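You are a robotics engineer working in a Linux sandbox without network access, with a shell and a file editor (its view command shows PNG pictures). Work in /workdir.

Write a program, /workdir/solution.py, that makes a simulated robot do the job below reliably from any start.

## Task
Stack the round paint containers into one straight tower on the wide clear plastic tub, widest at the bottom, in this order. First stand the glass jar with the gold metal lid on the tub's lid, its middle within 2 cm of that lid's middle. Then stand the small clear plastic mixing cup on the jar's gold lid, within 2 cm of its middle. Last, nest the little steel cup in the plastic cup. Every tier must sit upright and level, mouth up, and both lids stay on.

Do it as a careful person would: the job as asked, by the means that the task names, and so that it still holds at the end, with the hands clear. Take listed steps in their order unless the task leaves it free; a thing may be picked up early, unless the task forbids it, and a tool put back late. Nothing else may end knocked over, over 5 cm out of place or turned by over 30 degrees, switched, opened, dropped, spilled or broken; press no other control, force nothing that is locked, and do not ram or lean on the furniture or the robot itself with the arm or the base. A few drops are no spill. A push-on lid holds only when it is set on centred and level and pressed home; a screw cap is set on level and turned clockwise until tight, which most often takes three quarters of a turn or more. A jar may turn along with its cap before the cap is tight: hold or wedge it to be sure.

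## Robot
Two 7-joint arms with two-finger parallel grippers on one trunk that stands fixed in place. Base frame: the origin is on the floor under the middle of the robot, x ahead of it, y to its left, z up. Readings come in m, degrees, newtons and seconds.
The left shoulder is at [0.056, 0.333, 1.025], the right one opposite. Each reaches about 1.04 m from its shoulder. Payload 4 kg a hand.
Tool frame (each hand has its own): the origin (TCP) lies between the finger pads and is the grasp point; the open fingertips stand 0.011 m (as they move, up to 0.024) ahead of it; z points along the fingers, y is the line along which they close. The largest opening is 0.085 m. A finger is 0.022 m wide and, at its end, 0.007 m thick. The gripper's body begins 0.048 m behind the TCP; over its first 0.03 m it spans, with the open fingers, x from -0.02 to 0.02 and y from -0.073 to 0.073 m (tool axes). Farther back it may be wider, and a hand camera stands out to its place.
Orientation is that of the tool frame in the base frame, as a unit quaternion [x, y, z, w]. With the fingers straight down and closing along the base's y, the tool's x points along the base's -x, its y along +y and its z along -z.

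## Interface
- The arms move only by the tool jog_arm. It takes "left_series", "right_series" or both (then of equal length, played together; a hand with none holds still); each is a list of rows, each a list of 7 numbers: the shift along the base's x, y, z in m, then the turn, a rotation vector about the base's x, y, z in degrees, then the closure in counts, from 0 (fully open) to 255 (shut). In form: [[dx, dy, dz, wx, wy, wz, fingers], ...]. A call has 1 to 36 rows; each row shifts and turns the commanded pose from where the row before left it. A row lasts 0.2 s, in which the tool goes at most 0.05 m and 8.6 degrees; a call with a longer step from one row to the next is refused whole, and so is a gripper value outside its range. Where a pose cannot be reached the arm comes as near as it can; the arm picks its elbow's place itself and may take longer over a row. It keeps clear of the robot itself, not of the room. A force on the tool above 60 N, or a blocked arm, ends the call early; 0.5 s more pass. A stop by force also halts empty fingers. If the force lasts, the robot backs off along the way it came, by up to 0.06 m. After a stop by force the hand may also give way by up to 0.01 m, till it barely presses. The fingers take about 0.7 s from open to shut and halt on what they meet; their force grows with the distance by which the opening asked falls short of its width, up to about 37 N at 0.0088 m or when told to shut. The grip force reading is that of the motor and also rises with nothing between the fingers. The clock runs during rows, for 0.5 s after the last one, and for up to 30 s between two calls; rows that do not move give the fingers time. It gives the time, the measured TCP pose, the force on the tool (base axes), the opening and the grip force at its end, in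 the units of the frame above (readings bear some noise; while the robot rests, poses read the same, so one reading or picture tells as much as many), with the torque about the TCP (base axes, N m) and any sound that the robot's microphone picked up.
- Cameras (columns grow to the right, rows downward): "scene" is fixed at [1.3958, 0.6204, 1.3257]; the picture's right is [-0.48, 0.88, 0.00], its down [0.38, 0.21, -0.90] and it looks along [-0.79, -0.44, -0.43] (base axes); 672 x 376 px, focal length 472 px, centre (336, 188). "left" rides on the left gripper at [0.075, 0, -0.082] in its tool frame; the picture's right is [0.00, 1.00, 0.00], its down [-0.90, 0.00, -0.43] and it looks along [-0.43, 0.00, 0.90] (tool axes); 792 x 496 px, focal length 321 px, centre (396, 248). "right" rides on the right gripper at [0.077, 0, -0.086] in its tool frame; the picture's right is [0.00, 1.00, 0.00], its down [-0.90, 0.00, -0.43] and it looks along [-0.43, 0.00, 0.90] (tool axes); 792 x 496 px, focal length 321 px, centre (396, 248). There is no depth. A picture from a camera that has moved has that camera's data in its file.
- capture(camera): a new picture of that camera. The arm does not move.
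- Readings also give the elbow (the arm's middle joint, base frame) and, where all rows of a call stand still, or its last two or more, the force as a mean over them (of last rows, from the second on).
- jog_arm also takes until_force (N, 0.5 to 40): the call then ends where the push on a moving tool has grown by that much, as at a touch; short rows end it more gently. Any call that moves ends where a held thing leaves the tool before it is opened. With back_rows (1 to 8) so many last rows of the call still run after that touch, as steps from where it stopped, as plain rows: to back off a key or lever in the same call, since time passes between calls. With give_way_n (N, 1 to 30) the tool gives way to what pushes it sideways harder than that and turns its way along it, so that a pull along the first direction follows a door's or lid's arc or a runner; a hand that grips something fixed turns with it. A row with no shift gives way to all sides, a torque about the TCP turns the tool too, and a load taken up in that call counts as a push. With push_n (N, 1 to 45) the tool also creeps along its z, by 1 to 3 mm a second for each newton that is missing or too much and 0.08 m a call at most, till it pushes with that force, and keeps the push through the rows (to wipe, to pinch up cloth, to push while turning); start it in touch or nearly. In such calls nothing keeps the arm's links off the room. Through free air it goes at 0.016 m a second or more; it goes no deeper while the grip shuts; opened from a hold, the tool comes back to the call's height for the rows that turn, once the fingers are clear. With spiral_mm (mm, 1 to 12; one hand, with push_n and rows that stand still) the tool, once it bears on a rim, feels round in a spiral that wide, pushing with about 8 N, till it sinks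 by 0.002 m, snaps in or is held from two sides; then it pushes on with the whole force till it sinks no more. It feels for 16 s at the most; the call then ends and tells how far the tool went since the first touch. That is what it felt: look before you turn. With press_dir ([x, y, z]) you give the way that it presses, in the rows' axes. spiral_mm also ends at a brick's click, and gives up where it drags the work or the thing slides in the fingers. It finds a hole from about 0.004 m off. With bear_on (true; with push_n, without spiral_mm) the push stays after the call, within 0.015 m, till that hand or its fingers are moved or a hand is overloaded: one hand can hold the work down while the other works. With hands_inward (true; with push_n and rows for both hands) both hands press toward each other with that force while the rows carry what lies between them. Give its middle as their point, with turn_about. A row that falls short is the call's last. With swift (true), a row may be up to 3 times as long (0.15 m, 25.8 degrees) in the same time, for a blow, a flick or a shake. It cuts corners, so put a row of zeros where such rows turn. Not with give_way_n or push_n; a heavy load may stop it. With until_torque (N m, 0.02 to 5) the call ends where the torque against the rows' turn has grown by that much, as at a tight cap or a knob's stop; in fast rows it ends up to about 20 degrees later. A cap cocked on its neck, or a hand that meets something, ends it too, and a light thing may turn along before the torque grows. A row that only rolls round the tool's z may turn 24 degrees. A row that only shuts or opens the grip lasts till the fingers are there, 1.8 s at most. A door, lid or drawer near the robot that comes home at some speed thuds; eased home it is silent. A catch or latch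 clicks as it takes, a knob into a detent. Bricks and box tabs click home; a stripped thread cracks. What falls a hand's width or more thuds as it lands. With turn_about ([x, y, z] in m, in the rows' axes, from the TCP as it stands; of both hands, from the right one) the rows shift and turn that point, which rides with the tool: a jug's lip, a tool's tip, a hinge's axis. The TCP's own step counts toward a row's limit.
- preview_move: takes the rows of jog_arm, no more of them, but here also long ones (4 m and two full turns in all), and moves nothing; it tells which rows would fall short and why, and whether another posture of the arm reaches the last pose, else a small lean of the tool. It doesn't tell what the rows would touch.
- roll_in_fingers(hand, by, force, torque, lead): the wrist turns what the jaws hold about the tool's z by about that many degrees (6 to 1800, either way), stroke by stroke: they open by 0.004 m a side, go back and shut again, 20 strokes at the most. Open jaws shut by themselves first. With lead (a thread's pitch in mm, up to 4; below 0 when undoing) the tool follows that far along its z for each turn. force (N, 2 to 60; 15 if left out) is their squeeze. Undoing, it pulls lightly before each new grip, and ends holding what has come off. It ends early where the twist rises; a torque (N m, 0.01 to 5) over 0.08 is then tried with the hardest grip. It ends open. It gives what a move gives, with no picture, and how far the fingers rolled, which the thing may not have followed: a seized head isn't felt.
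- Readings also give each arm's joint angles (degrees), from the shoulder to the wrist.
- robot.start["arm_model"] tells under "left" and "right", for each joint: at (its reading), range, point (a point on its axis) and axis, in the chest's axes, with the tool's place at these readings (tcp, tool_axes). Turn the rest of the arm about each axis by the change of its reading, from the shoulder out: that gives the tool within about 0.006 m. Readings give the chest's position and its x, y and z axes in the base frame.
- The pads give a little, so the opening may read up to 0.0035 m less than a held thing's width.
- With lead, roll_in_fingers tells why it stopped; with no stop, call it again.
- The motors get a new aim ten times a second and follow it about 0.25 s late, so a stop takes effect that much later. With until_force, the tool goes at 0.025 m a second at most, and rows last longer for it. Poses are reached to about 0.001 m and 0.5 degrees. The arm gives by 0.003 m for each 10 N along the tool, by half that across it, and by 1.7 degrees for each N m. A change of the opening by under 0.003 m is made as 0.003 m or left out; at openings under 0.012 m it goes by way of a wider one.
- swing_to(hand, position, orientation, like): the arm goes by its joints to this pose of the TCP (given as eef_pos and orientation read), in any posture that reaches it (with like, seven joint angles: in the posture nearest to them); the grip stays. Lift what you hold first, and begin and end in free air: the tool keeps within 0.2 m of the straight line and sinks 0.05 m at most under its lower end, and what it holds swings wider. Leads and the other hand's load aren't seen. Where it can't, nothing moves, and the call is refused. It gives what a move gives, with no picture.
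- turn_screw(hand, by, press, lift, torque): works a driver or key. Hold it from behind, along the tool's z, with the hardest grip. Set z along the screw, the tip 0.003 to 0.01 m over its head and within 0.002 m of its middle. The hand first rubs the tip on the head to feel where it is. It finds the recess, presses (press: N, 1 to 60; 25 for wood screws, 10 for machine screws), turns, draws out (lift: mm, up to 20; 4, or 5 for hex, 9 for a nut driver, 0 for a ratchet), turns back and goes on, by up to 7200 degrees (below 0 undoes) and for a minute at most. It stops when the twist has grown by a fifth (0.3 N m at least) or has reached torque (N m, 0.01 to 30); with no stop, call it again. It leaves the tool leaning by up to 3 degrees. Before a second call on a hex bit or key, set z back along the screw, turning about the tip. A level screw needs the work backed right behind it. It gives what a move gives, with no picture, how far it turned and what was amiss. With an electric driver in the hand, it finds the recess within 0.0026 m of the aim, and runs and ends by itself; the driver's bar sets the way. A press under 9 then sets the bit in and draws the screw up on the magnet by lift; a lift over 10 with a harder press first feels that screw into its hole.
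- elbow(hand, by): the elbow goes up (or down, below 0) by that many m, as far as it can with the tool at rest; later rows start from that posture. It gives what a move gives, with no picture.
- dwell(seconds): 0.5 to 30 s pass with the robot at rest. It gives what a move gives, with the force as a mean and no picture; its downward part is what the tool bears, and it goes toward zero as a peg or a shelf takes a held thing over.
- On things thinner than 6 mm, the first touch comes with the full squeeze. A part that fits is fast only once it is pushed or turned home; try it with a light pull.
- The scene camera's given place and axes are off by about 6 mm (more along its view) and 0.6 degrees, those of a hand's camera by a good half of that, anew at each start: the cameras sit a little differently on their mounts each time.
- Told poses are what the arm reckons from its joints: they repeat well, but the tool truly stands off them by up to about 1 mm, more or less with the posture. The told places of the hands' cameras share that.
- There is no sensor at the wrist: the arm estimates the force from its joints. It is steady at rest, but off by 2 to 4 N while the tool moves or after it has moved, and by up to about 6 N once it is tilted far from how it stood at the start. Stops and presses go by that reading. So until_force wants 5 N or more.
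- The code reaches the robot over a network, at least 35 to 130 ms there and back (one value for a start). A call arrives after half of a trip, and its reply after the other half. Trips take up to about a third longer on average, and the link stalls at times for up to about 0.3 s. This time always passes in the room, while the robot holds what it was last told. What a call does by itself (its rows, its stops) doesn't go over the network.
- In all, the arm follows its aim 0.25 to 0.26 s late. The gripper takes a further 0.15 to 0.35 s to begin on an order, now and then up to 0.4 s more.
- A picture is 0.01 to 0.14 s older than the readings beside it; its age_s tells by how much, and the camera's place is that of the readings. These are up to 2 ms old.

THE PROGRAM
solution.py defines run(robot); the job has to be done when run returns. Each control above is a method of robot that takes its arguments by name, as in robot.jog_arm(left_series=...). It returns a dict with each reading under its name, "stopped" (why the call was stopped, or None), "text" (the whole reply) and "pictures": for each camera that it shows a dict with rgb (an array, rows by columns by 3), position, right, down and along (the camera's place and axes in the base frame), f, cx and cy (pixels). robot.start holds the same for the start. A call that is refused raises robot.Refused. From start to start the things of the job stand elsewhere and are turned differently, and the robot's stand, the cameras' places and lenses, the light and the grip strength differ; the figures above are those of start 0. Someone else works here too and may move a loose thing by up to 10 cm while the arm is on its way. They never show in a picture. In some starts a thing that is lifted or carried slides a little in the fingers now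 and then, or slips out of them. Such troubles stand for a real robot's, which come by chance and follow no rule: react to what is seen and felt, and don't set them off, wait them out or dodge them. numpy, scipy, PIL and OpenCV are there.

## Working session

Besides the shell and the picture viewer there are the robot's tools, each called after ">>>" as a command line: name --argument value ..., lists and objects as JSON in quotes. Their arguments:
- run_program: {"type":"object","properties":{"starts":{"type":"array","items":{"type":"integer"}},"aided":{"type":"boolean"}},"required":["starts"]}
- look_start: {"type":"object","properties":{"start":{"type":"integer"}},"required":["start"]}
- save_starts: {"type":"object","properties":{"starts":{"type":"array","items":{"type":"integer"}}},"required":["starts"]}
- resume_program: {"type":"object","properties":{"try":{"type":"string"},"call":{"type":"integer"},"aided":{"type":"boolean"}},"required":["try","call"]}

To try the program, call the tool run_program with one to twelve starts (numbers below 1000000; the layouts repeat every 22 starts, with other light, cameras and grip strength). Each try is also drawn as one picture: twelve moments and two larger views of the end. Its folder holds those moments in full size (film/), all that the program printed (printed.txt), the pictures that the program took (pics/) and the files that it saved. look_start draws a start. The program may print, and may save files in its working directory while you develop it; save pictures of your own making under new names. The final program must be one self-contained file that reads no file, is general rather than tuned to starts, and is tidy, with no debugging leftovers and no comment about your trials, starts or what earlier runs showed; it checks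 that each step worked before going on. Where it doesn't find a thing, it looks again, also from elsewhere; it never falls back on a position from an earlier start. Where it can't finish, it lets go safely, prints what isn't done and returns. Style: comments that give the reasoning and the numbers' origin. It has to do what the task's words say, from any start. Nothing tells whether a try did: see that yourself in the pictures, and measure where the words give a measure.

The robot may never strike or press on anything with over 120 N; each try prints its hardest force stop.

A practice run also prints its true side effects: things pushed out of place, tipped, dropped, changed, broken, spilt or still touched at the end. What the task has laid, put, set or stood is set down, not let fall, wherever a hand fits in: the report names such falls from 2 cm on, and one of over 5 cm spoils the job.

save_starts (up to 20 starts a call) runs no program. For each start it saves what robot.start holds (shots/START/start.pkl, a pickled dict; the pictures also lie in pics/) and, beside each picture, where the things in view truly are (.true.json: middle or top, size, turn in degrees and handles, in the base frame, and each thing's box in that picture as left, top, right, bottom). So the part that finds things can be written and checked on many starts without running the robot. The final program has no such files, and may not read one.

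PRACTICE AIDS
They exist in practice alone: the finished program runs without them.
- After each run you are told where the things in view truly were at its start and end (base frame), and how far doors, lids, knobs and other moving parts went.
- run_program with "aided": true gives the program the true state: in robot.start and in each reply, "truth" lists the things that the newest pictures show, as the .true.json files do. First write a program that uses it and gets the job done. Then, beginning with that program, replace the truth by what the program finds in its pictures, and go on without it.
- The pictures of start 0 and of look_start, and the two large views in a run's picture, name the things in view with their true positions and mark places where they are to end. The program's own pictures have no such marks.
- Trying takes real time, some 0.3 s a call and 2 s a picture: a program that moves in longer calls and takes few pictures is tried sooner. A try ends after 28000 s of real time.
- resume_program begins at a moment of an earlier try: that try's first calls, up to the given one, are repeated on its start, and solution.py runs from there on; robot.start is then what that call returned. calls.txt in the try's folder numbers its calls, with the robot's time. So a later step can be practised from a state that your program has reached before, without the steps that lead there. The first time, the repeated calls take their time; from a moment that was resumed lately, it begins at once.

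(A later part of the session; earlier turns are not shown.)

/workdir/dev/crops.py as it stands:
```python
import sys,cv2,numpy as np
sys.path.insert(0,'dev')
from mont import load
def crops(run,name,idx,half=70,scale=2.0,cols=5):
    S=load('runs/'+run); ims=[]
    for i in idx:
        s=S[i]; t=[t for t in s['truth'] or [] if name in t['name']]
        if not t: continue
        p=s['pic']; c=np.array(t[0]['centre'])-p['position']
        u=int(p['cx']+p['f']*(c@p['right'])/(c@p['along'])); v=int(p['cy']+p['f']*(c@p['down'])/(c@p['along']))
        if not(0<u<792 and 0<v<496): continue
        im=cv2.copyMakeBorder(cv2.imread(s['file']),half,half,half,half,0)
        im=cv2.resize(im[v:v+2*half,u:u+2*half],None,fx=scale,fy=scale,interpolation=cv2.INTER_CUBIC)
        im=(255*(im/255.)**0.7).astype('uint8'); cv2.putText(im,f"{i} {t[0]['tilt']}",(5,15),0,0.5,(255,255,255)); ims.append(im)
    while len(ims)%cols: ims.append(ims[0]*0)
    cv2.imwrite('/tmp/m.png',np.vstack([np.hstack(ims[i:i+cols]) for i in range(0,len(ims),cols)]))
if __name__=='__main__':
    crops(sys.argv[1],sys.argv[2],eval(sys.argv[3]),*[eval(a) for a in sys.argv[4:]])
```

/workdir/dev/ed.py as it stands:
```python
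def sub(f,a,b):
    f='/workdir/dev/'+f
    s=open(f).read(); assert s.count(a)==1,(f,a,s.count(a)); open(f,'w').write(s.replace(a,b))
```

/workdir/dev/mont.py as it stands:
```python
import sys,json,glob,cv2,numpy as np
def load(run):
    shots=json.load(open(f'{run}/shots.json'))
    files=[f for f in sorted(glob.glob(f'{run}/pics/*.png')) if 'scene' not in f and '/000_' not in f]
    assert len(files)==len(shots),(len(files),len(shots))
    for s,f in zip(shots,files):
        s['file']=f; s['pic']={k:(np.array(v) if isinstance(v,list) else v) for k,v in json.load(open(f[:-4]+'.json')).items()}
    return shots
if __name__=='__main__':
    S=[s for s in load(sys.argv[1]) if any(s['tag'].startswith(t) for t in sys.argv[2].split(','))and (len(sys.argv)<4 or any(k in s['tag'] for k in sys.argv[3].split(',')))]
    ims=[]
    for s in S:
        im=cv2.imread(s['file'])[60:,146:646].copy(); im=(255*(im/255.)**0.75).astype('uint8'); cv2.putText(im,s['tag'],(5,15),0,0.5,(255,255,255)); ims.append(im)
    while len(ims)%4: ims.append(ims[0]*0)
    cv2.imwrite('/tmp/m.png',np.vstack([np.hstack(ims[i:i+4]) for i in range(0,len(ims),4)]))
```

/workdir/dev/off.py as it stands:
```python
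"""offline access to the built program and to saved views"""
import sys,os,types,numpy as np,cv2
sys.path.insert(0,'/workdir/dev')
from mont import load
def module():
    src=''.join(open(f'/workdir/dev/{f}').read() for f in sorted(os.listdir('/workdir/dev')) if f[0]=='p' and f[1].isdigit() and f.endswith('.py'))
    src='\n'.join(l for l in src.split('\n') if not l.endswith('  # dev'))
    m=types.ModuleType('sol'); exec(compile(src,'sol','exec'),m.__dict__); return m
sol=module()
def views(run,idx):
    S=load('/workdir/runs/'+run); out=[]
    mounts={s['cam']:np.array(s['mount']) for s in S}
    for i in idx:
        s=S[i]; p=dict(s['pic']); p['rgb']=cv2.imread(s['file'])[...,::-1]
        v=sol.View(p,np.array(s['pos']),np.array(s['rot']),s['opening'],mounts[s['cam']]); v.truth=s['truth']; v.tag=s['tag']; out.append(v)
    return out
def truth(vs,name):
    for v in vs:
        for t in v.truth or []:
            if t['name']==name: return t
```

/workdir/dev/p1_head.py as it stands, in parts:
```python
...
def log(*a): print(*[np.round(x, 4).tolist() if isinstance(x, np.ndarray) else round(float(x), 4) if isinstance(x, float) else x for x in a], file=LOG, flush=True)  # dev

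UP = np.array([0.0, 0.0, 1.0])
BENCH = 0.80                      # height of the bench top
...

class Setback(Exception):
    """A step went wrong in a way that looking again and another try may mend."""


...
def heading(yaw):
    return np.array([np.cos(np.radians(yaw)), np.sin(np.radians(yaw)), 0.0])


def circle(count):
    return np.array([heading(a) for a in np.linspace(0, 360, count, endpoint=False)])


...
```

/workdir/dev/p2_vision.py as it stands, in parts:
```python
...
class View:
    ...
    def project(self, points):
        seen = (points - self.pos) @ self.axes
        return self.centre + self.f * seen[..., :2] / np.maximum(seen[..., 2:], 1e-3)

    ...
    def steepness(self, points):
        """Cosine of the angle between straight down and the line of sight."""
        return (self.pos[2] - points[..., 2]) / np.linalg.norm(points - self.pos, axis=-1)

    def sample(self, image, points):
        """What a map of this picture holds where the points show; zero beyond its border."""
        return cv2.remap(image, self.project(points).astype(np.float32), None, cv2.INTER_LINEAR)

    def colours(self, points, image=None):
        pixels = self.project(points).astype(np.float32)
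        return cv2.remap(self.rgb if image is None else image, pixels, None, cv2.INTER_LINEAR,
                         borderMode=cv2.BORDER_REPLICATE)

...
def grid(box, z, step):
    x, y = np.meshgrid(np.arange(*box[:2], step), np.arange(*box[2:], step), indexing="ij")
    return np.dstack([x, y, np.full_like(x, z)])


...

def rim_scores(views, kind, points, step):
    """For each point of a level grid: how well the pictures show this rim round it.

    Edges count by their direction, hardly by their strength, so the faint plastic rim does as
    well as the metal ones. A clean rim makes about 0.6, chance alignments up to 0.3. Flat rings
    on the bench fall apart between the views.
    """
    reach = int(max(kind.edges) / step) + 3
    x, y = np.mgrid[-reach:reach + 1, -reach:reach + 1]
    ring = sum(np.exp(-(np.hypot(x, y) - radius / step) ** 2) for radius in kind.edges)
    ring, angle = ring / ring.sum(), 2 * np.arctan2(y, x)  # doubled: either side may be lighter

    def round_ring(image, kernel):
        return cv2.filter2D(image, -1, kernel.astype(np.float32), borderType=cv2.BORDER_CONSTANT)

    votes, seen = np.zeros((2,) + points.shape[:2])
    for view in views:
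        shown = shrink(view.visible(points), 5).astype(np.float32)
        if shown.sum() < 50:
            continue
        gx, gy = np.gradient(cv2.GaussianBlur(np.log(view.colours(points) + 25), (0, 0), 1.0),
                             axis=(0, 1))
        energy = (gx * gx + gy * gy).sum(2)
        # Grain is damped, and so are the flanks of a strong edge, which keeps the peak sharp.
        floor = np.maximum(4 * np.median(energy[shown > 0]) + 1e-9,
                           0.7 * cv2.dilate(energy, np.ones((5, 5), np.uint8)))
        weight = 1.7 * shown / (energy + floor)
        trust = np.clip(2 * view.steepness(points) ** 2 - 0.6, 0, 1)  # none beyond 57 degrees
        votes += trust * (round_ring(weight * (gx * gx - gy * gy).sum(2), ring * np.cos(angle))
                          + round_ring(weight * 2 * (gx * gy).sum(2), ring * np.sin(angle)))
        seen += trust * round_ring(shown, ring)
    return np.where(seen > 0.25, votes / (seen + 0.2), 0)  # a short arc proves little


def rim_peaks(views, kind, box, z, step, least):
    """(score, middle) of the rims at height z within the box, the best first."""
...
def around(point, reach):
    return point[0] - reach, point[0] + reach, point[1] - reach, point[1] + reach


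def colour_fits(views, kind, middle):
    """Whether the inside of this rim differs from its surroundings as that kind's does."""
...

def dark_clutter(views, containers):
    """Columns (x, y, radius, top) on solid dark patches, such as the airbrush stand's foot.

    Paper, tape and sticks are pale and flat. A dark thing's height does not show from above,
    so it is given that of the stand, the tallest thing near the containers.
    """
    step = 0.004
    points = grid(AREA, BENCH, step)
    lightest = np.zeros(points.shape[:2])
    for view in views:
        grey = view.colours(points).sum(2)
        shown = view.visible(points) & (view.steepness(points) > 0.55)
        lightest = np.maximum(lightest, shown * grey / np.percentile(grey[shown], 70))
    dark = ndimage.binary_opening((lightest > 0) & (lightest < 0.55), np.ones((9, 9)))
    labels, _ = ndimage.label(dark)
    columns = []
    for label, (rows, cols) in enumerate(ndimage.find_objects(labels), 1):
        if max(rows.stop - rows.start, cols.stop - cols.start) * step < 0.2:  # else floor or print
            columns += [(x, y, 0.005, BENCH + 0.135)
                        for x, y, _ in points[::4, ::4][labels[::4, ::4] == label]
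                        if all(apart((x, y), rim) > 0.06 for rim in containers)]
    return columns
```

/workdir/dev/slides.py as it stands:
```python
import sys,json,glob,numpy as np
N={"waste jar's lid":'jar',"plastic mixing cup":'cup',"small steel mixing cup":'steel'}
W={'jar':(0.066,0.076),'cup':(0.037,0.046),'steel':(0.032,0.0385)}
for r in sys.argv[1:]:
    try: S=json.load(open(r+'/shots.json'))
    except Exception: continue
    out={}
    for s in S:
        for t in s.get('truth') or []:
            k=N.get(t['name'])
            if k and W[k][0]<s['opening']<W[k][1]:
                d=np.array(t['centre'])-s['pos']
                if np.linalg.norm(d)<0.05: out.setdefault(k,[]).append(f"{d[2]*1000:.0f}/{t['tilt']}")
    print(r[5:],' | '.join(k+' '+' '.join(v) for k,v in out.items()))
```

>>> run_program --starts '[66,67,68,69,70,71,72,73,74,75,76]' --aided true

```text
start 66: the program ran to its end; ended at 187 s after 100 calls; force stops 0; side effects: none; picture: runs/019_start66/film.png
truly, at the start (base frame, m): waste paint jar middle [0.616, 0.068, 0.85], turned -111.0 degrees; rinsing tub's lid middle [0.764, 0.06, 0.887], turned -65.0 degrees; plastic mixing cup middle [0.606, 0.447, 0.821], turned 132.0 degrees; waste jar's lid middle [0.616, 0.068, 0.897], turned -111.0 degrees; small steel mixing cup middle [1.001, 0.207, 0.81], turned 122.0 degrees
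truly, at the end (base frame, m): waste paint jar middle [0.763, 0.06, 0.938], turned -107.0 degrees; rinsing tub's lid middle [0.764, 0.06, 0.887], turned -65.0 degrees; plastic mixing cup middle [0.763, 0.061, 1.012], turned 97.0 degrees; waste jar's lid middle [0.763, 0.06, 0.985], turned -107.0 degrees; small steel mixing cup middle [0.762, 0.061, 1.02], turned 96.0 degrees
truly, parts that move: airbrush's paint lever turns from 0 (shut) to 22 (open) degrees: -0 at the start, -0 to -0 on the way, -0 at the end
[('plastic', 0), ('small s', 4)]

start 67: the program ran to its end; ended at 186 s after 104 calls; force stops 0; side effects: none; picture: runs/019_start67/film.png
truly, at the start (base frame, m): waste paint jar middle [0.652, -0.165, 0.85], turned -90.0 degrees; rinsing tub's lid middle [0.632, 0.093, 0.887], turned 1.0 degrees; plastic mixing cup middle [0.822, 0.07, 0.821], turned 9.0 degrees; waste jar's lid middle [0.652, -0.165, 0.897], turned -90.0 degrees; small steel mixing cup middle [0.828, -0.028, 0.81], turned 178.0 degrees; rinsing tub middle [0.632, 0.093, 0.843], turned 1.0 degrees
truly, at the end (base frame, m): waste paint jar middle [0.632, 0.094, 0.938], turned -73.0 degrees; rinsing tub's lid middle [0.632, 0.093, 0.887], turned 1.0 degrees; plastic mixing cup middle [0.632, 0.094, 1.012], turned 22.0 degrees; waste jar's lid middle [0.632, 0.094, 0.985], turned -73.0 degrees; small steel mixing cup middle [0.632, 0.094, 1.02], turned 166.0 degrees
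[('plastic', 0), ('small s', 1)]

start 68: the program ran to its end; ended at 185 s after 107 calls; force stops 0; side effects: none; picture: runs/019_start68/film.png
truly, at the start (base frame, m): waste paint jar middle [0.81, -0.359, 0.85], turned 100.0 degrees; rinsing tub's lid middle [0.701, -0.002, 0.887], turned -18.0 degrees; plastic mixing cup middle [0.578, -0.097, 0.821], turned 61.0 degrees; waste jar's lid middle [0.81, -0.359, 0.897], turned 100.0 degrees; small steel mixing cup middle [0.627, 0.111, 0.81], turned -9.0 degrees
truly, at the end (base frame, m): waste paint jar middle [0.703, -0.002, 0.938], turned 129.0 degrees; rinsing tub's lid middle [0.701, -0.002, 0.887], turned -18.0 degrees; plastic mixing cup middle [0.706, -0.008, 1.012], turned 63.0 degrees; waste jar's lid middle [0.703, -0.002, 0.985], turned 129.0 degrees; small steel mixing cup middle [0.706, -0.008, 1.024], turned -29.0 degrees
[('plastic', 0), ('small s', 4)]

start 69: the program ran to its end; ended at 179 s after 99 calls; force stops 0; side effects: none; picture: runs/019_start69/film.png
truly, at the start (base frame, m): waste paint jar middle [0.81, -0.239, 0.85], turned -25.0 degrees; rinsing tub's lid middle [0.719, -0.002, 0.887], turned 81.0 degrees; plastic mixing cup middle [0.596, 0.101, 0.821], turned -33.0 degrees; waste jar's lid middle [0.81, -0.239, 0.897], turned -25.0 degrees; small steel mixing cup middle [0.676, -0.102, 0.81], turned 87.0 degrees; rinsing tub middle [0.719, -0.002, 0.843], turned 81.0 degrees
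truly, at the end (base frame, m): waste paint jar middle [0.718, -0.001, 0.938], turned -1.0 degrees; rinsing tub's lid middle [0.719, -0.002, 0.887], turned 81.0 degrees; plastic mixing cup middle [0.72, -0.007, 1.012], turned -43.0 degrees; waste jar's lid middle [0.718, -0.001, 0.985], turned -1.0 degrees; small steel mixing cup middle [0.721, -0.007, 1.02], turned 66.0 degrees
[('plastic', 0), ('small s', 5)]

start 70: the program ran to its end; ended at 187 s after 99 calls; force stops 0; side effects: none; picture: runs/019_start70/film.png
truly, at the start (base frame, m): waste paint jar middle [0.72, -0.179, 0.85], turned -31.0 degrees; rinsing tub's lid middle [0.624, 0.088, 0.887], turned -43.0 degrees; plastic mixing cup middle [0.724, 0.225, 0.821], turned -152.0 degrees; waste jar's lid middle [0.72, -0.179, 0.897], turned -31.0 degrees; small steel mixing cup middle [0.94, 0.118, 0.81], turned 138.0 degrees; rinsing tub middle [0.624, 0.088, 0.843], turned -43.0 degrees
truly, at the end (base frame, m): waste paint jar middle [0.622, 0.087, 0.938], turned -8.0 degrees; rinsing tub's lid middle [0.624, 0.088, 0.887], turned -43.0 degrees; plastic mixing cup middle [0.623, 0.087, 1.012], turned -166.0 degrees; waste jar's lid middle [0.622, 0.087, 0.985], turned -8.0 degrees; small steel mixing cup middle [0.623, 0.087, 1.019], turned 122.0 degrees
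[('plastic', 0), ('small s', 1)]

start 71: the program ran to its end; ended at 183 s after 103 calls; force stops 0; side effects: none; picture: runs/019_start71/film.png
truly, at the start (base frame, m): waste paint jar middle [0.465, -0.314, 0.85], turned 143.0 degrees; rinsing tub's lid middle [0.523, -0.048, 0.887], turned -97.0 degrees; plastic mixing cup middle [0.574, 0.071, 0.821], turned 156.0 degrees; waste jar's lid middle [0.465, -0.314, 0.897], turned 143.0 degrees; small steel mixing cup middle [0.847, 0.177, 0.81], turned -31.0 degrees; rinsing tub middle [0.523, -0.048, 0.843], turned -97.0 degrees; white test panel middle [0.76, 0.16, 0.802], turned -84.0 degrees
truly, at the end (base frame, m): waste paint jar middle [0.522, -0.049, 0.938], turned 163.0 degrees; rinsing tub's lid middle [0.523, -0.048, 0.887], turned -97.0 degrees; plastic mixing cup middle [0.522, -0.048, 1.012], turned 175.0 degrees; waste jar's lid middle [0.522, -0.049, 0.985], turned 163.0 degrees; small steel mixing cup middle [0.521, -0.049, 1.024], turned -60.0 degrees; sponge middle [0.75, -0.49, 0.816]; sanding block middle [0.755, 0.64, 0.815], turned -78.0 degrees
truly, parts that move: airbrush trigger slides from 0 (shut) to 2 (open) mm: -0 at the start, -0 to -0 on the way, -0 at the end
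[('plastic', 0), ('small s', 3)]

start 72: the program ran to its end; ended at 185 s after 103 calls; force stops 0; side effects: none; picture: runs/019_start72/film.png
truly, at the start (base frame, m): waste paint jar middle [0.746, -0.108, 0.85], turned -158.0 degrees; rinsing tub's lid middle [0.735, 0.033, 0.887], turned -59.0 degrees; plastic mixing cup middle [0.716, 0.279, 0.821], turned -76.0 degrees; waste jar's lid middle [0.746, -0.108, 0.897], turned -158.0 degrees; small steel mixing cup middle [0.79, 0.184, 0.81], turned -79.0 degrees
truly, at the end (base frame, m): waste paint jar middle [0.735, 0.032, 0.938], turned -157.0 degrees; rinsing tub's lid middle [0.735, 0.033, 0.887], turned -59.0 degrees; plastic mixing cup middle [0.734, 0.031, 1.012], turned -90.0 degrees; waste jar's lid middle [0.735, 0.032, 0.985], turned -157.0 degrees; small steel mixing cup middle [0.734, 0.032, 1.02], turned -91.0 degrees
[('plastic', 0), ('small s', 4)]

start 73: the program ran to its end; ended at 193 s after 111 calls; force stops 0; side effects: none; picture: runs/019_start73/film.png
truly, at the start (base frame, m): waste paint jar middle [0.679, -0.239, 0.85], turned -37.0 degrees; rinsing tub's lid middle [0.708, 0.177, 0.887], turned 147.0 degrees; plastic mixing cup middle [0.776, 0.489, 0.821], turned 141.0 degrees; waste jar's lid middle [0.679, -0.239, 0.897], turned -37.0 degrees; small steel mixing cup middle [0.711, 0.328, 0.81], turned -131.0 degrees
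truly, at the end (base frame, m): waste paint jar middle [0.706, 0.177, 0.938], turned -8.0 degrees; rinsing tub's lid middle [0.708, 0.177, 0.887], turned 148.0 degrees; plastic mixing cup middle [0.706, 0.178, 1.012], turned 118.0 degrees; waste jar's lid middle [0.706, 0.177, 0.985], turned -8.0 degrees; small steel mixing cup middle [0.706, 0.178, 1.02], turned -134.0 degrees
[('plastic', 0), ('small s', 4)]

start 74: the program ran to its end; ended at 1150 s after 875 calls; force stops 0; side effects: none; picture: runs/019_start74/film.png
truly, at the start (base frame, m): waste paint jar middle [0.47, -0.061, 0.85], turned -7.0 degrees; rinsing tub's lid middle [0.515, 0.047, 0.887], turned -87.0 degrees; plastic mixing cup middle [0.662, 0.276, 0.821], turned -84.0 degrees; waste jar's lid middle [0.47, -0.061, 0.897], turned -7.0 degrees; small steel mixing cup middle [0.845, 0.19, 0.81], turned 15.0 degrees; rinsing tub middle [0.515, 0.047, 0.843], turned -87.0 degrees; white test panel middle [0.76, 0.16, 0.802], turned -84.0 degrees
truly, at the end (base frame, m): waste paint jar middle [0.47, -0.061, 0.85], turned -7.0 degrees; rinsing tub's lid middle [0.515, 0.047, 0.887], turned -87.0 degrees; plastic mixing cup middle [0.662, 0.276, 0.821], turned -84.0 degrees; waste jar's lid middle [0.47, -0.061, 0.897], turned -7.0 degrees; small steel mixing cup middle [0.845, 0.19, 0.81], turned 15.0 degrees; sponge middle [0.75, -0.49, 0.816]; sanding block middle [0.755, 0.64, 0.815], turned -78.0 degrees
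truly, parts that move: airbrush trigger slides from 0 (shut) to 2 (open) mm: -0 at the start, -0 to -0 on the way, -0 at the end
the fingers did not get round the jar; trying again
the fingers did not get round the jar; trying again
the fingers did not get round the jar; trying again
the fingers did not get round the jar; trying again
the fingers did not get round the jar; trying again
the fingers did not get round the jar; trying again
the fingers did not get round the jar; trying again
the fingers did not get round the jar; trying again
the fingers did not get round the jar; trying again
the fingers did not get round the jar; trying again
the fingers did not get round the jar; trying again
the fingers did not get round the jar; trying again
stopping: too many tries went wrong
not done: the jar is not on the tub
not done: the plastic cup is not on the jar
not done: the steel cup is not on the plastic cup
[('plastic', 0), ('small s', 0)]

start 75: the program ran to its end; ended at 191 s after 104 calls; force stops 0; side effects: none; picture: runs/019_start75/film.png
truly, at the start (base frame, m): waste paint jar middle [0.767, -0.247, 0.85], turned 118.0 degrees; rinsing tub's lid middle [0.639, 0.033, 0.887], turned 92.0 degrees; plastic mixing cup middle [0.526, 0.348, 0.821], turned 124.0 degrees; waste jar's lid middle [0.767, -0.247, 0.897], turned 118.0 degrees; small steel mixing cup middle [0.565, 0.135, 0.81], turned -93.0 degrees; rinsing tub middle [0.639, 0.033, 0.843], turned 92.0 degrees
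truly, at the end (base frame, m): waste paint jar middle [0.638, 0.032, 0.938], turned 135.0 degrees; rinsing tub's lid middle [0.639, 0.033, 0.887], turned 92.0 degrees; plastic mixing cup middle [0.637, 0.033, 1.012], turned 94.0 degrees; waste jar's lid middle [0.638, 0.032, 0.985], turned 135.0 degrees; small steel mixing cup middle [0.637, 0.033, 1.02], turned -86.0 degrees
[('plastic', 0), ('small s', 1)]

start 76: the program ran to its end; ended at 201 s after 105 calls; force stops 0; side effects: none; picture: runs/019_start76/film.png
truly, at the start (base frame, m): waste paint jar middle [0.703, -0.39, 0.85], turned -160.0 degrees; rinsing tub's lid middle [0.714, -0.006, 0.887], turned -20.0 degrees; plastic mixing cup middle [0.769, 0.289, 0.821], turned 176.0 degrees; waste jar's lid middle [0.703, -0.39, 0.897], turned -160.0 degrees; small steel mixing cup middle [0.942, -0.25, 0.81], turned -171.0 degrees; rinsing tub middle [0.714, -0.006, 0.843], turned -20.0 degrees
truly, at the end (base frame, m): waste paint jar middle [0.713, -0.005, 0.938], turned -129.0 degrees; rinsing tub's lid middle [0.714, -0.006, 0.887], turned -21.0 degrees; plastic mixing cup middle [0.712, -0.006, 1.012], turned 153.0 degrees; waste jar's lid middle [0.713, -0.005, 0.985], turned -129.0 degrees; small steel mixing cup middle [0.713, -0.006, 1.024], turned 170.0 degrees
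[('plastic', 0), ('small s', 5)]
```

```bash
cd /workdir; grep -v "tint\|peak" runs/019_start74/log.txt | sed -n '/^MOUNT/,$p' | cut -c1-200 | sed 's/(.plastic.*(.waste/(waste/' | head -34; python3 dev/slides.py runs/019*; python3 dev/crops.py 019_start74 "jar's lid" "[8,9,10,11,12,13]" 150 1.6 3
```

```text
MOUNT [-0.0021, -0.0017, 0.0008, 0.0026, 0.0011, 0.0007]
MOUNT [-0.0016, 0.0019, -0.0006, 0.0046, -0.0014, 0.0037]
LOCATE tub [0.5142, 0.046, 0.888]
LOCATE jar [0.4689, -0.0614, 0.903]
LOCATE plastic cup [0.6604, 0.2733, 0.842]
LOCATE steel cup [0.8423, 0.188, 0.821]
LOCATE paint pot [0.7393, -0.1432, 0.83]
CLUTTER 260 [[0.36, -0.08], [0.39, -0.08], [0.36, 0.1], [0.38, 0.13], [0.39, 0.12], [0.41, 0.08], [0.42, 0.05], [0.73, 0.34], [0.81, 0.6], [0.84, 0.56], [0.86, 0.6], [0.89, 0.52], [0.9, 0.55], [0.92, 
PLAN jar 4.4411 right 10 33.3307
69.7 right [0.5195, -0.5198, 1.1598] open 0.0852 gf 0.0 F [0.3, 1.4, -0.9] J [-17, 14, 8, 71, -3, 80, 5] 
73.6 right [0.4688, -0.0603, 0.9919] open 0.0852 gf 0.1 F [-0.2, 0.4, 1.8] J [21, 21, -16, 92, 7, 57, -6] 
74.8 right [0.4683, -0.0607, 0.9549] open 0.0852 gf 0.0 F [0.1, 0.9, 1.8] J [22, 23, -15, 96, 8, 50, -7] 
  look 8 (waste j', [0.47, -0.061, 0.897], 0) ('small s', [0.845, 0.19, 0.81], 0)
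    rim jar 0.5768 [0.4693, -0.0612, 0.903] [0.4, 0.3, 0.0]
76.0 right [0.4697, -0.0605, 0.9268] open 0.0852 gf 0.0 F [0.0, 0.5, 1.4] J [22, 25, -15, 99, 9, 46, -8] 
  look 9 (waste j', [0.47, -0.061, 0.897], 0) ('small s', [0.845, 0.19, 0.81], 0)
    rim jar 0.5953 [0.4696, -0.0611, 0.903] [0.2, 0.1, 0.0]
77.1 right [0.4698, -0.0605, 0.922] open 0.0852 gf 0.1 F [-1.0, 0.4, 2.2] J [22, 26, -15, 99, 9, 45, -8] 
80.3 right [0.4691, -0.0606, 0.8634] open 0.0852 gf 0.0 F [-0.8, 0.5, 1.8] J [24, 31, -13, 104, 11, 35, -10] 
  look 10 (waste j', [0.47, -0.061, 0.897], 0) ('small s', [0.845, 0.19, 0.81], 0)
    rim jar 0.255 [0.4696, -0.0597, 0.903] [-0.0, 1.4, 0.0]
82.5 right [0.4689, -0.06, 0.955] open 0.0852 gf 0.1 F [0.8, 0.0, -2.6] J [22, 23, -15, 96, 8, 50, -7] 
PLAN jar 4.3577 right 10 33.3215
84.1 right [0.469, -0.0599, 0.9547] open 0.0852 gf 0.0 F [0.9, 0.0, -2.4] J [22, 23, -15, 96, 8, 50, -7] 
85.2 right [0.4691, -0.0598, 0.9917] open 0.0852 gf 0.0 F [0.2, 2.0, 0.5] J [21, 21, -16, 92, 7, 56, -6] 
86.2 right [0.4691, -0.0599, 0.991] open 0.0852 gf 0.0 F [0.1, 1.9, 0.7] J [21, 21, -16, 92, 7, 56, -6] 
87.3 right [0.469, -0.06, 0.9548] open 0.0852 gf 0.1 F [1.7, 1.0, 1.7] J [22, 23, -15, 96, 8, 50, -7] 
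  look 11 (waste j', [0.47, -0.061, 0.897], 0) ('small s', [0.845, 0.19, 0.81], 0)
    rim jar 0.5986 [0.4694, -0.0611, 0.903] [-0.2, 0.0, 0.0]
88.6 right [0.4692, -0.0604, 0.927] open 0.0852 gf 0.2 F [0.6, 0.4, 2.9] J [22, 25, -14, 99, 9, 46, -8] 
  look 12 (waste j', [0.47, -0.061, 0.897], 0) ('small s', [0.845, 0.19, 0.81], 0)
    rim jar 0.6065 [0.4694, -0.061, 0.903] [0.0, 0.1, 0.0]
89.7 right [0.4693, -0.0608, 0.9208] open 0.0852 gf 0.0 F [0.4, 0.4, 1.7] J [22, 26, -14, 99, 9, 45, -8] 
92.9 right [0.4689, -0.06, 0.863] open 0.0852 gf 0.0 F [0.9, -0.7, 1.1] J [24, 31, -12, 104, 11, 35, -10] 
019_start66 jar 23/0 24/0 24/0 | cup -20/0 -20/1 -20/1 | steel -22/0 -22/0 -21/0 -21/0
019_start67 jar 24/0 24/0 23/0 | cup -20/0 -21/0 -20/0 | steel -23/0 -23/0 -24/0 -23/0
019_start68 jar 23/0 21/2 21/2 | cup -21/1 -19/9 -19/9 | steel -23/0 -23/0 -23/0 -23/2
019_start69 jar 24/0 22/1 22/1 | cup -19/6 -18/9 -18/9 | steel -23/0 -24/0 -24/0 -23/0
019_start70 jar 24/0 24/0 24/0 | cup -21/0 -20/0 -20/0 | steel -22/1 -22/1 -22/1 -22/1
019_start71 jar 23/0 23/0 23/0 | cup -20/1 -21/1 -20/1 | steel -24/1 -24/0 -24/0 -24/0
019_start72 jar 25/0 24/0 24/0 | cup -21/0 -22/0 -22/0 | steel -23/0 -23/0 -23/1 -24/0
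019_start73 jar 21/0 20/0 20/0 | cup -21/0 -21/0 -21/0 | steel -23/1 -22/1 -22/1 -22/1
019_start74 
019_start75 jar 25/0 23/0 23/0 | cup -20/0 -19/0 -19/0 | steel -24/1 -21/8 -21/8 -22/8
019_start76 jar 24/0 24/0 24/0 | cup -20/1 -20/1 -20/1 | steel -20/1 -21/1 -21/1 -21/1
```

View /tmp/m.png

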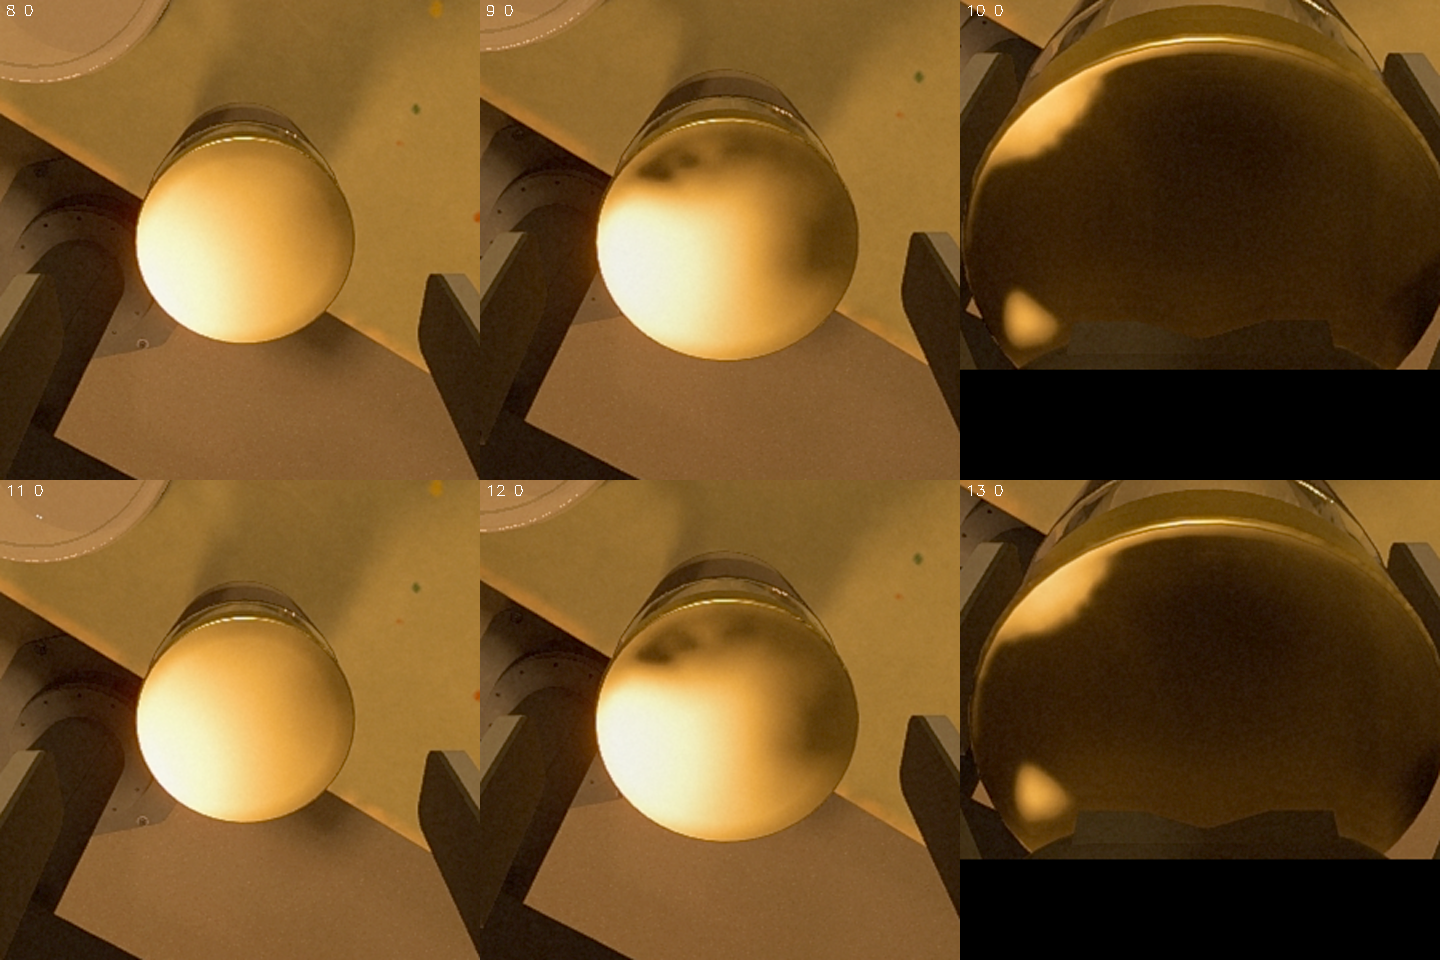

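```bash
cd /workdir/dev; python3 - <<'E'
from ed import sub
sub('p1_head.py','''

class Setback(Exception):''','''
# Outlines for finding what has fallen over, as (depth under the rim, radius): the rings that
# show, and the flank. tips: the angles from upright at which it comes to rest.
Shape = namedtuple("Shape", "rings flank tips")
SHAPE = {JAR: Shape(((0.0005, 0.0342), (0.012, 0.0342), (0.100, 0.035)),
                    np.linspace((0.028, 0.036), (0.095, 0.036), 6), (90, 180)),
         CUP: Shape(((0.0, 0.021), (0.042, 0.015)),
                    np.linspace((0.004, 0.0198), (0.040, 0.0152), 6), (82, 180)),
         STEEL: Shape(((0.0, 0.018),),
                      np.array([(2, 18), (6, 17.2), (10, 15.7), (14, 13.2), (17, 10), (20, 5)])
                      / 1000, (74, 180))}
Fallen = namedtuple("Fallen", "middle yaw tip")  # its mouth points toward yaw


class Setback(Exception):''')
sub('p1_head.py','''def circle(count):''','''def tipped(yaw, tip):
    """The direction that leans from straight up by tip toward yaw."""
    return np.sin(np.radians(tip)) * heading(yaw) + np.cos(np.radians(tip)) * UP


def circle(count):''')
sub('p2_vision.py','''def rim_scores(views, kind, points, step):
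    """For each point of a level grid: how well the pictures show this rim round it.

    Edges count by their direction, hardly by their strength, so the faint plastic rim does as
    well as the metal ones. A clean rim makes about 0.6, chance alignments up to 0.3. Flat rings
    on the bench fall apart between the views.
    """
''','''def edge_directions(rgb, shown):
    """Cosine and sine of each edge's doubled angle (either side may be the lighter one).

    Edges count by their direction, hardly by their strength, so faint plastic does as well as
    metal. Grain is damped, and so are the flanks of a strong edge, which keeps peaks sharp.
    """
    gx, gy = np.gradient(cv2.GaussianBlur(np.log(rgb + 25), (0, 0), 1.0), axis=(0, 1))
    energy = (gx * gx + gy * gy).sum(2)
    floor = np.maximum(4 * np.median(energy[shown > 0]) + 1e-9,
                       0.7 * cv2.dilate(energy, np.ones((5, 5), np.uint8)))
    weight = 1.7 * shown / (energy + floor)
    return weight * (gx * gx - gy * gy).sum(2), weight * 2 * (gx * gy).sum(2)


def rim_scores(views, kind, points, step):
    """For each point of a level grid: how well the pictures show this rim round it.

    A clean rim makes about 0.6, chance alignments up to 0.3. Flat rings on the bench fall apart
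    between the views.
    """
''')
sub('p2_vision.py','''  # doubled: either side may be lighter
''','''
''')
sub('p2_vision.py','''        gx, gy = np.gradient(cv2.GaussianBlur(np.log(view.colours(points) + 25), (0, 0), 1.0),
                             axis=(0, 1))
        energy = (gx * gx + gy * gy).sum(2)
        # Grain is damped, and so are the flanks of a strong edge, which keeps the peak sharp.
        floor = np.maximum(4 * np.median(energy[shown > 0]) + 1e-9,
                           0.7 * cv2.dilate(energy, np.ones((5, 5), np.uint8)))
        weight = 1.7 * shown / (energy + floor)
        trust = np.clip(2 * view.steepness(points) ** 2 - 0.6, 0, 1)  # none beyond 57 degrees
        votes += trust * (round_ring(weight * (gx * gx - gy * gy).sum(2), ring * np.cos(angle))
                          + round_ring(weight * 2 * (gx * gy).sum(2), ring * np.sin(angle)))
''','''        cos, sin = edge_directions(view.colours(points), shown)
        trust = view.trust(points)
        votes += trust * (round_ring(cos, ring * np.cos(angle))
                          + round_ring(sin, ring * np.sin(angle)))
''')
sub('p2_vision.py','''    def sample(self, image, points):''','''    def trust(self, points):
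        """Weight of this view: full from above, none beyond 57 degrees."""
        return np.clip(2 * self.steepness(points) ** 2 - 0.6, 0, 1)

    def sample(self, image, points):''')
sub('p2_vision.py','''def dark_clutter(views, containers):''','''def edge_maps(views, blur):
    """Each view with its edge directions and its free pixels, blurred to forgive that much."""
    maps = []
    for view in views:
        free = view.free(BENCH)
        layers = np.dstack([*edge_directions(view.rgb, free), free]).astype(np.float32)
        maps.append((view, cv2.GaussianBlur(layers, (0, 0), blur)))
    return maps


def outline_scores(maps, kind, middles, yaw, tip):
    """For each of the middles: how well the pictures show it there, tipped that way."""
    shape, axis, level = SHAPE[kind], tipped(yaw, tip), heading(yaw + 90)
    rims = (middles + kind.height / 2 * axis)[:, None]
    spokes = circle(12) @ np.array([level, np.cross(axis, level), axis])
    depth, radius = shape.flank.T[..., None]
    votes, seen = np.zeros((2, len(shape.rings) + 2 * (tip < 180), len(middles)))
    for view, layers in maps:
        trust = view.trust(middles) * view.sample(layers, middles[:, None])[:, 0, 2]
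        use = np.flatnonzero(trust > 0.1)
        if len(use) == 0:
            continue
        out = np.cross(axis, rims[use] - view.pos)
        out /= np.linalg.norm(out, axis=2, keepdims=True) + 1e-9
        # Each part as its points from the rim's middle, and the directions along it there.
        parts = [(r * spokes - d * axis, np.cross(axis, spokes)) for d, r in shape.rings]
        flanks = [side * radius * out - depth * axis for side in (1, -1)]
        parts += [(flank, np.gradient(flank, axis=1)) for flank in flanks if tip < 180]
        for part, (offsets, along) in enumerate(parts):
            points = rims[use] + offsets
            cos, sin, free = view.sample(layers, points).T
            du, dv = (view.project(points + 0.001 * along) - view.project(points)).T
            fit = (cos * (du * du - dv * dv) - sin * 2 * du * dv) / (du * du + dv * dv + 1e-18)
            votes[part, use] += trust[use] * fit.mean(0)
            seen[part, use] += trust[use] * free.mean(0)
    scores = votes / (seen + 0.3)
    return scores.mean(0) - 0.5 * scores.std(0)  # a straight edge fits one part, a container all


def seek_fallen(views, earlier, kind, box):
    """How it lies within the box, or None. What the earlier views show as well is clutter."""
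    step = kind.radius / 7
    coarse, fine, old = edge_maps(views, 2.0), edge_maps(views, 0.8), edge_maps(earlier, 0.8)
    best = 0.13, None  # a fallen thing gains 0.2 or more, shadows and chance under 0.1
    for tip in SHAPE[kind].tips:
        z = kind.radius * np.sin(np.radians(tip)) - kind.height / 2 * np.cos(np.radians(tip))
        points = grid(box, BENCH + z, step)
        yaws = np.arange(0, 360, 15 if tip < 180 else 360)
        rough = np.array([[outline_scores(coarse, kind, rows.reshape(-1, 3), yaw, tip)
                           for rows in np.array_split(points, len(points) // 40 + 1)]
                          for yaw in yaws], object)
        rough = np.concatenate(rough.ravel()).reshape(len(yaws), *points.shape[:2])
        tops = np.argwhere(rough == ndimage.maximum_filter(rough, (5, 7, 7), mode="wrap"))
        for k, i, j in sorted(tops, key=lambda top: -rough[tuple(top)])[:40]:
            middle, yaw = points[i, j], yaws[k]
            for shrunk in (3, 9):
                near = middle + step / shrunk * np.mgrid[-3:4, -3:4, 0:1].reshape(3, -1).T
                turns = yaw + 12 / shrunk * np.arange(-2, 3)
                scores = np.array([outline_scores(fine, kind, near, turn, tip) for turn in turns])
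                a, b = np.unravel_index(scores.argmax(), scores.shape)
                middle, yaw = near[b], turns[a]
            gain = scores.max() - max(outline_scores(old, kind, middle[None], yaw, tip)[0], 0)
            if gain > 0.08: log('    fallen', kind.name, scores.max(), gain, middle, yaw, tip)  # dev
            best = max(best, (gain, Fallen(middle, yaw, tip)), key=lambda fit: fit[0])
    return best[1]


def dark_clutter(views, containers):''')
E
sed -i "s/if not l.endswith('  # dev'))/if not l.endswith('  # dev') or ('log(' in l and 'fallen' in l))/; s/m=types.ModuleType('sol');/m=types.ModuleType('sol'); m.FOUND=[]; m.log=lambda *a: m.FOUND.append(a);/" off.py
cat > t_fallen.py <<'E'
from off import *
import time
JAR,CUP,STEEL=sol.JAR,sol.CUP,sol.STEEL
NAME={JAR:'waste paint jar',CUP:'plastic mixing cup',STEEL:'small steel mixing cup'}
for run in sys.argv[2:]:
    n=len(load('/workdir/runs/'+run)); vs=views(run,range(n-8,n)); old=views(run,range(8))
    for kind in eval(sys.argv[1]):
        T=truth(vs,NAME[kind])
        if not T or T['centre'][2]<0.7: continue
        t0=time.time(); sol.FOUND.clear()
        r=sol.seek_fallen(vs,old,kind,sol.around(np.add(T['centre'],(0.05,0.03,0)),0.3))
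        up=[(round(s,2),np.round((m-T['centre'])[:2]*1000).astype(int).tolist()) for s,m in sol.rim_peaks(vs,kind,sol.AREA,sol.BENCH+kind.height,0.0015,0.25)[:8] if sol.colour_fits(vs,kind,m)]
        print(run,kind.name,T['tilt'],f'{time.time()-t0:.0f}s',' | '.join(f"{s:.2f} g{g:.2f} {np.round((m-T['centre'])[:2]*1000).astype(int)} {y:.0f} {t}" for _,_,s,g,m,y,t in sorted(sol.FOUND,key=lambda f:-f[3])[:4]),'UP',[(float(a),b) for a,b in up],flush=True)
E
export OMP_NUM_THREADS=1 OPENBLAS_NUM_THREADS=1; (timeout 570 python3 t_fallen.py "[JAR,CUP]" 018_start44 018_start46 018_start47 018_start49 018_start53 018_start57 > /tmp/a.txt 2>&1 &) ; timeout 570 python3 t_fallen.py "[STEEL]"  018_start44 018_start46 018_start47 018_start49 018_start53 018_start57 > /tmp/b.txt 2>&1; sleep 60; cat /tmp/a.txt /tmp/b.txt
```

```text
Traceback (most recent call last):
  File "/workdir/dev/t_fallen.py", line 11, in <module>
    r=sol.seek_fallen(vs,old,kind,sol.around(np.add(T['centre'],(0.05,0.03,0)),0.3))
  File "sol", line 410, in seek_fallen
ValueError: zero-dimensional arrays cannot be concatenated
Traceback (most recent call last):
  File "/workdir/dev/t_fallen.py", line 11, in <module>
    r=sol.seek_fallen(vs,old,kind,sol.around(np.add(T['centre'],(0.05,0.03,0)),0.3))
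  File "sol", line 410, in seek_fallen
ValueError: zero-dimensional arrays cannot be concatenated
```

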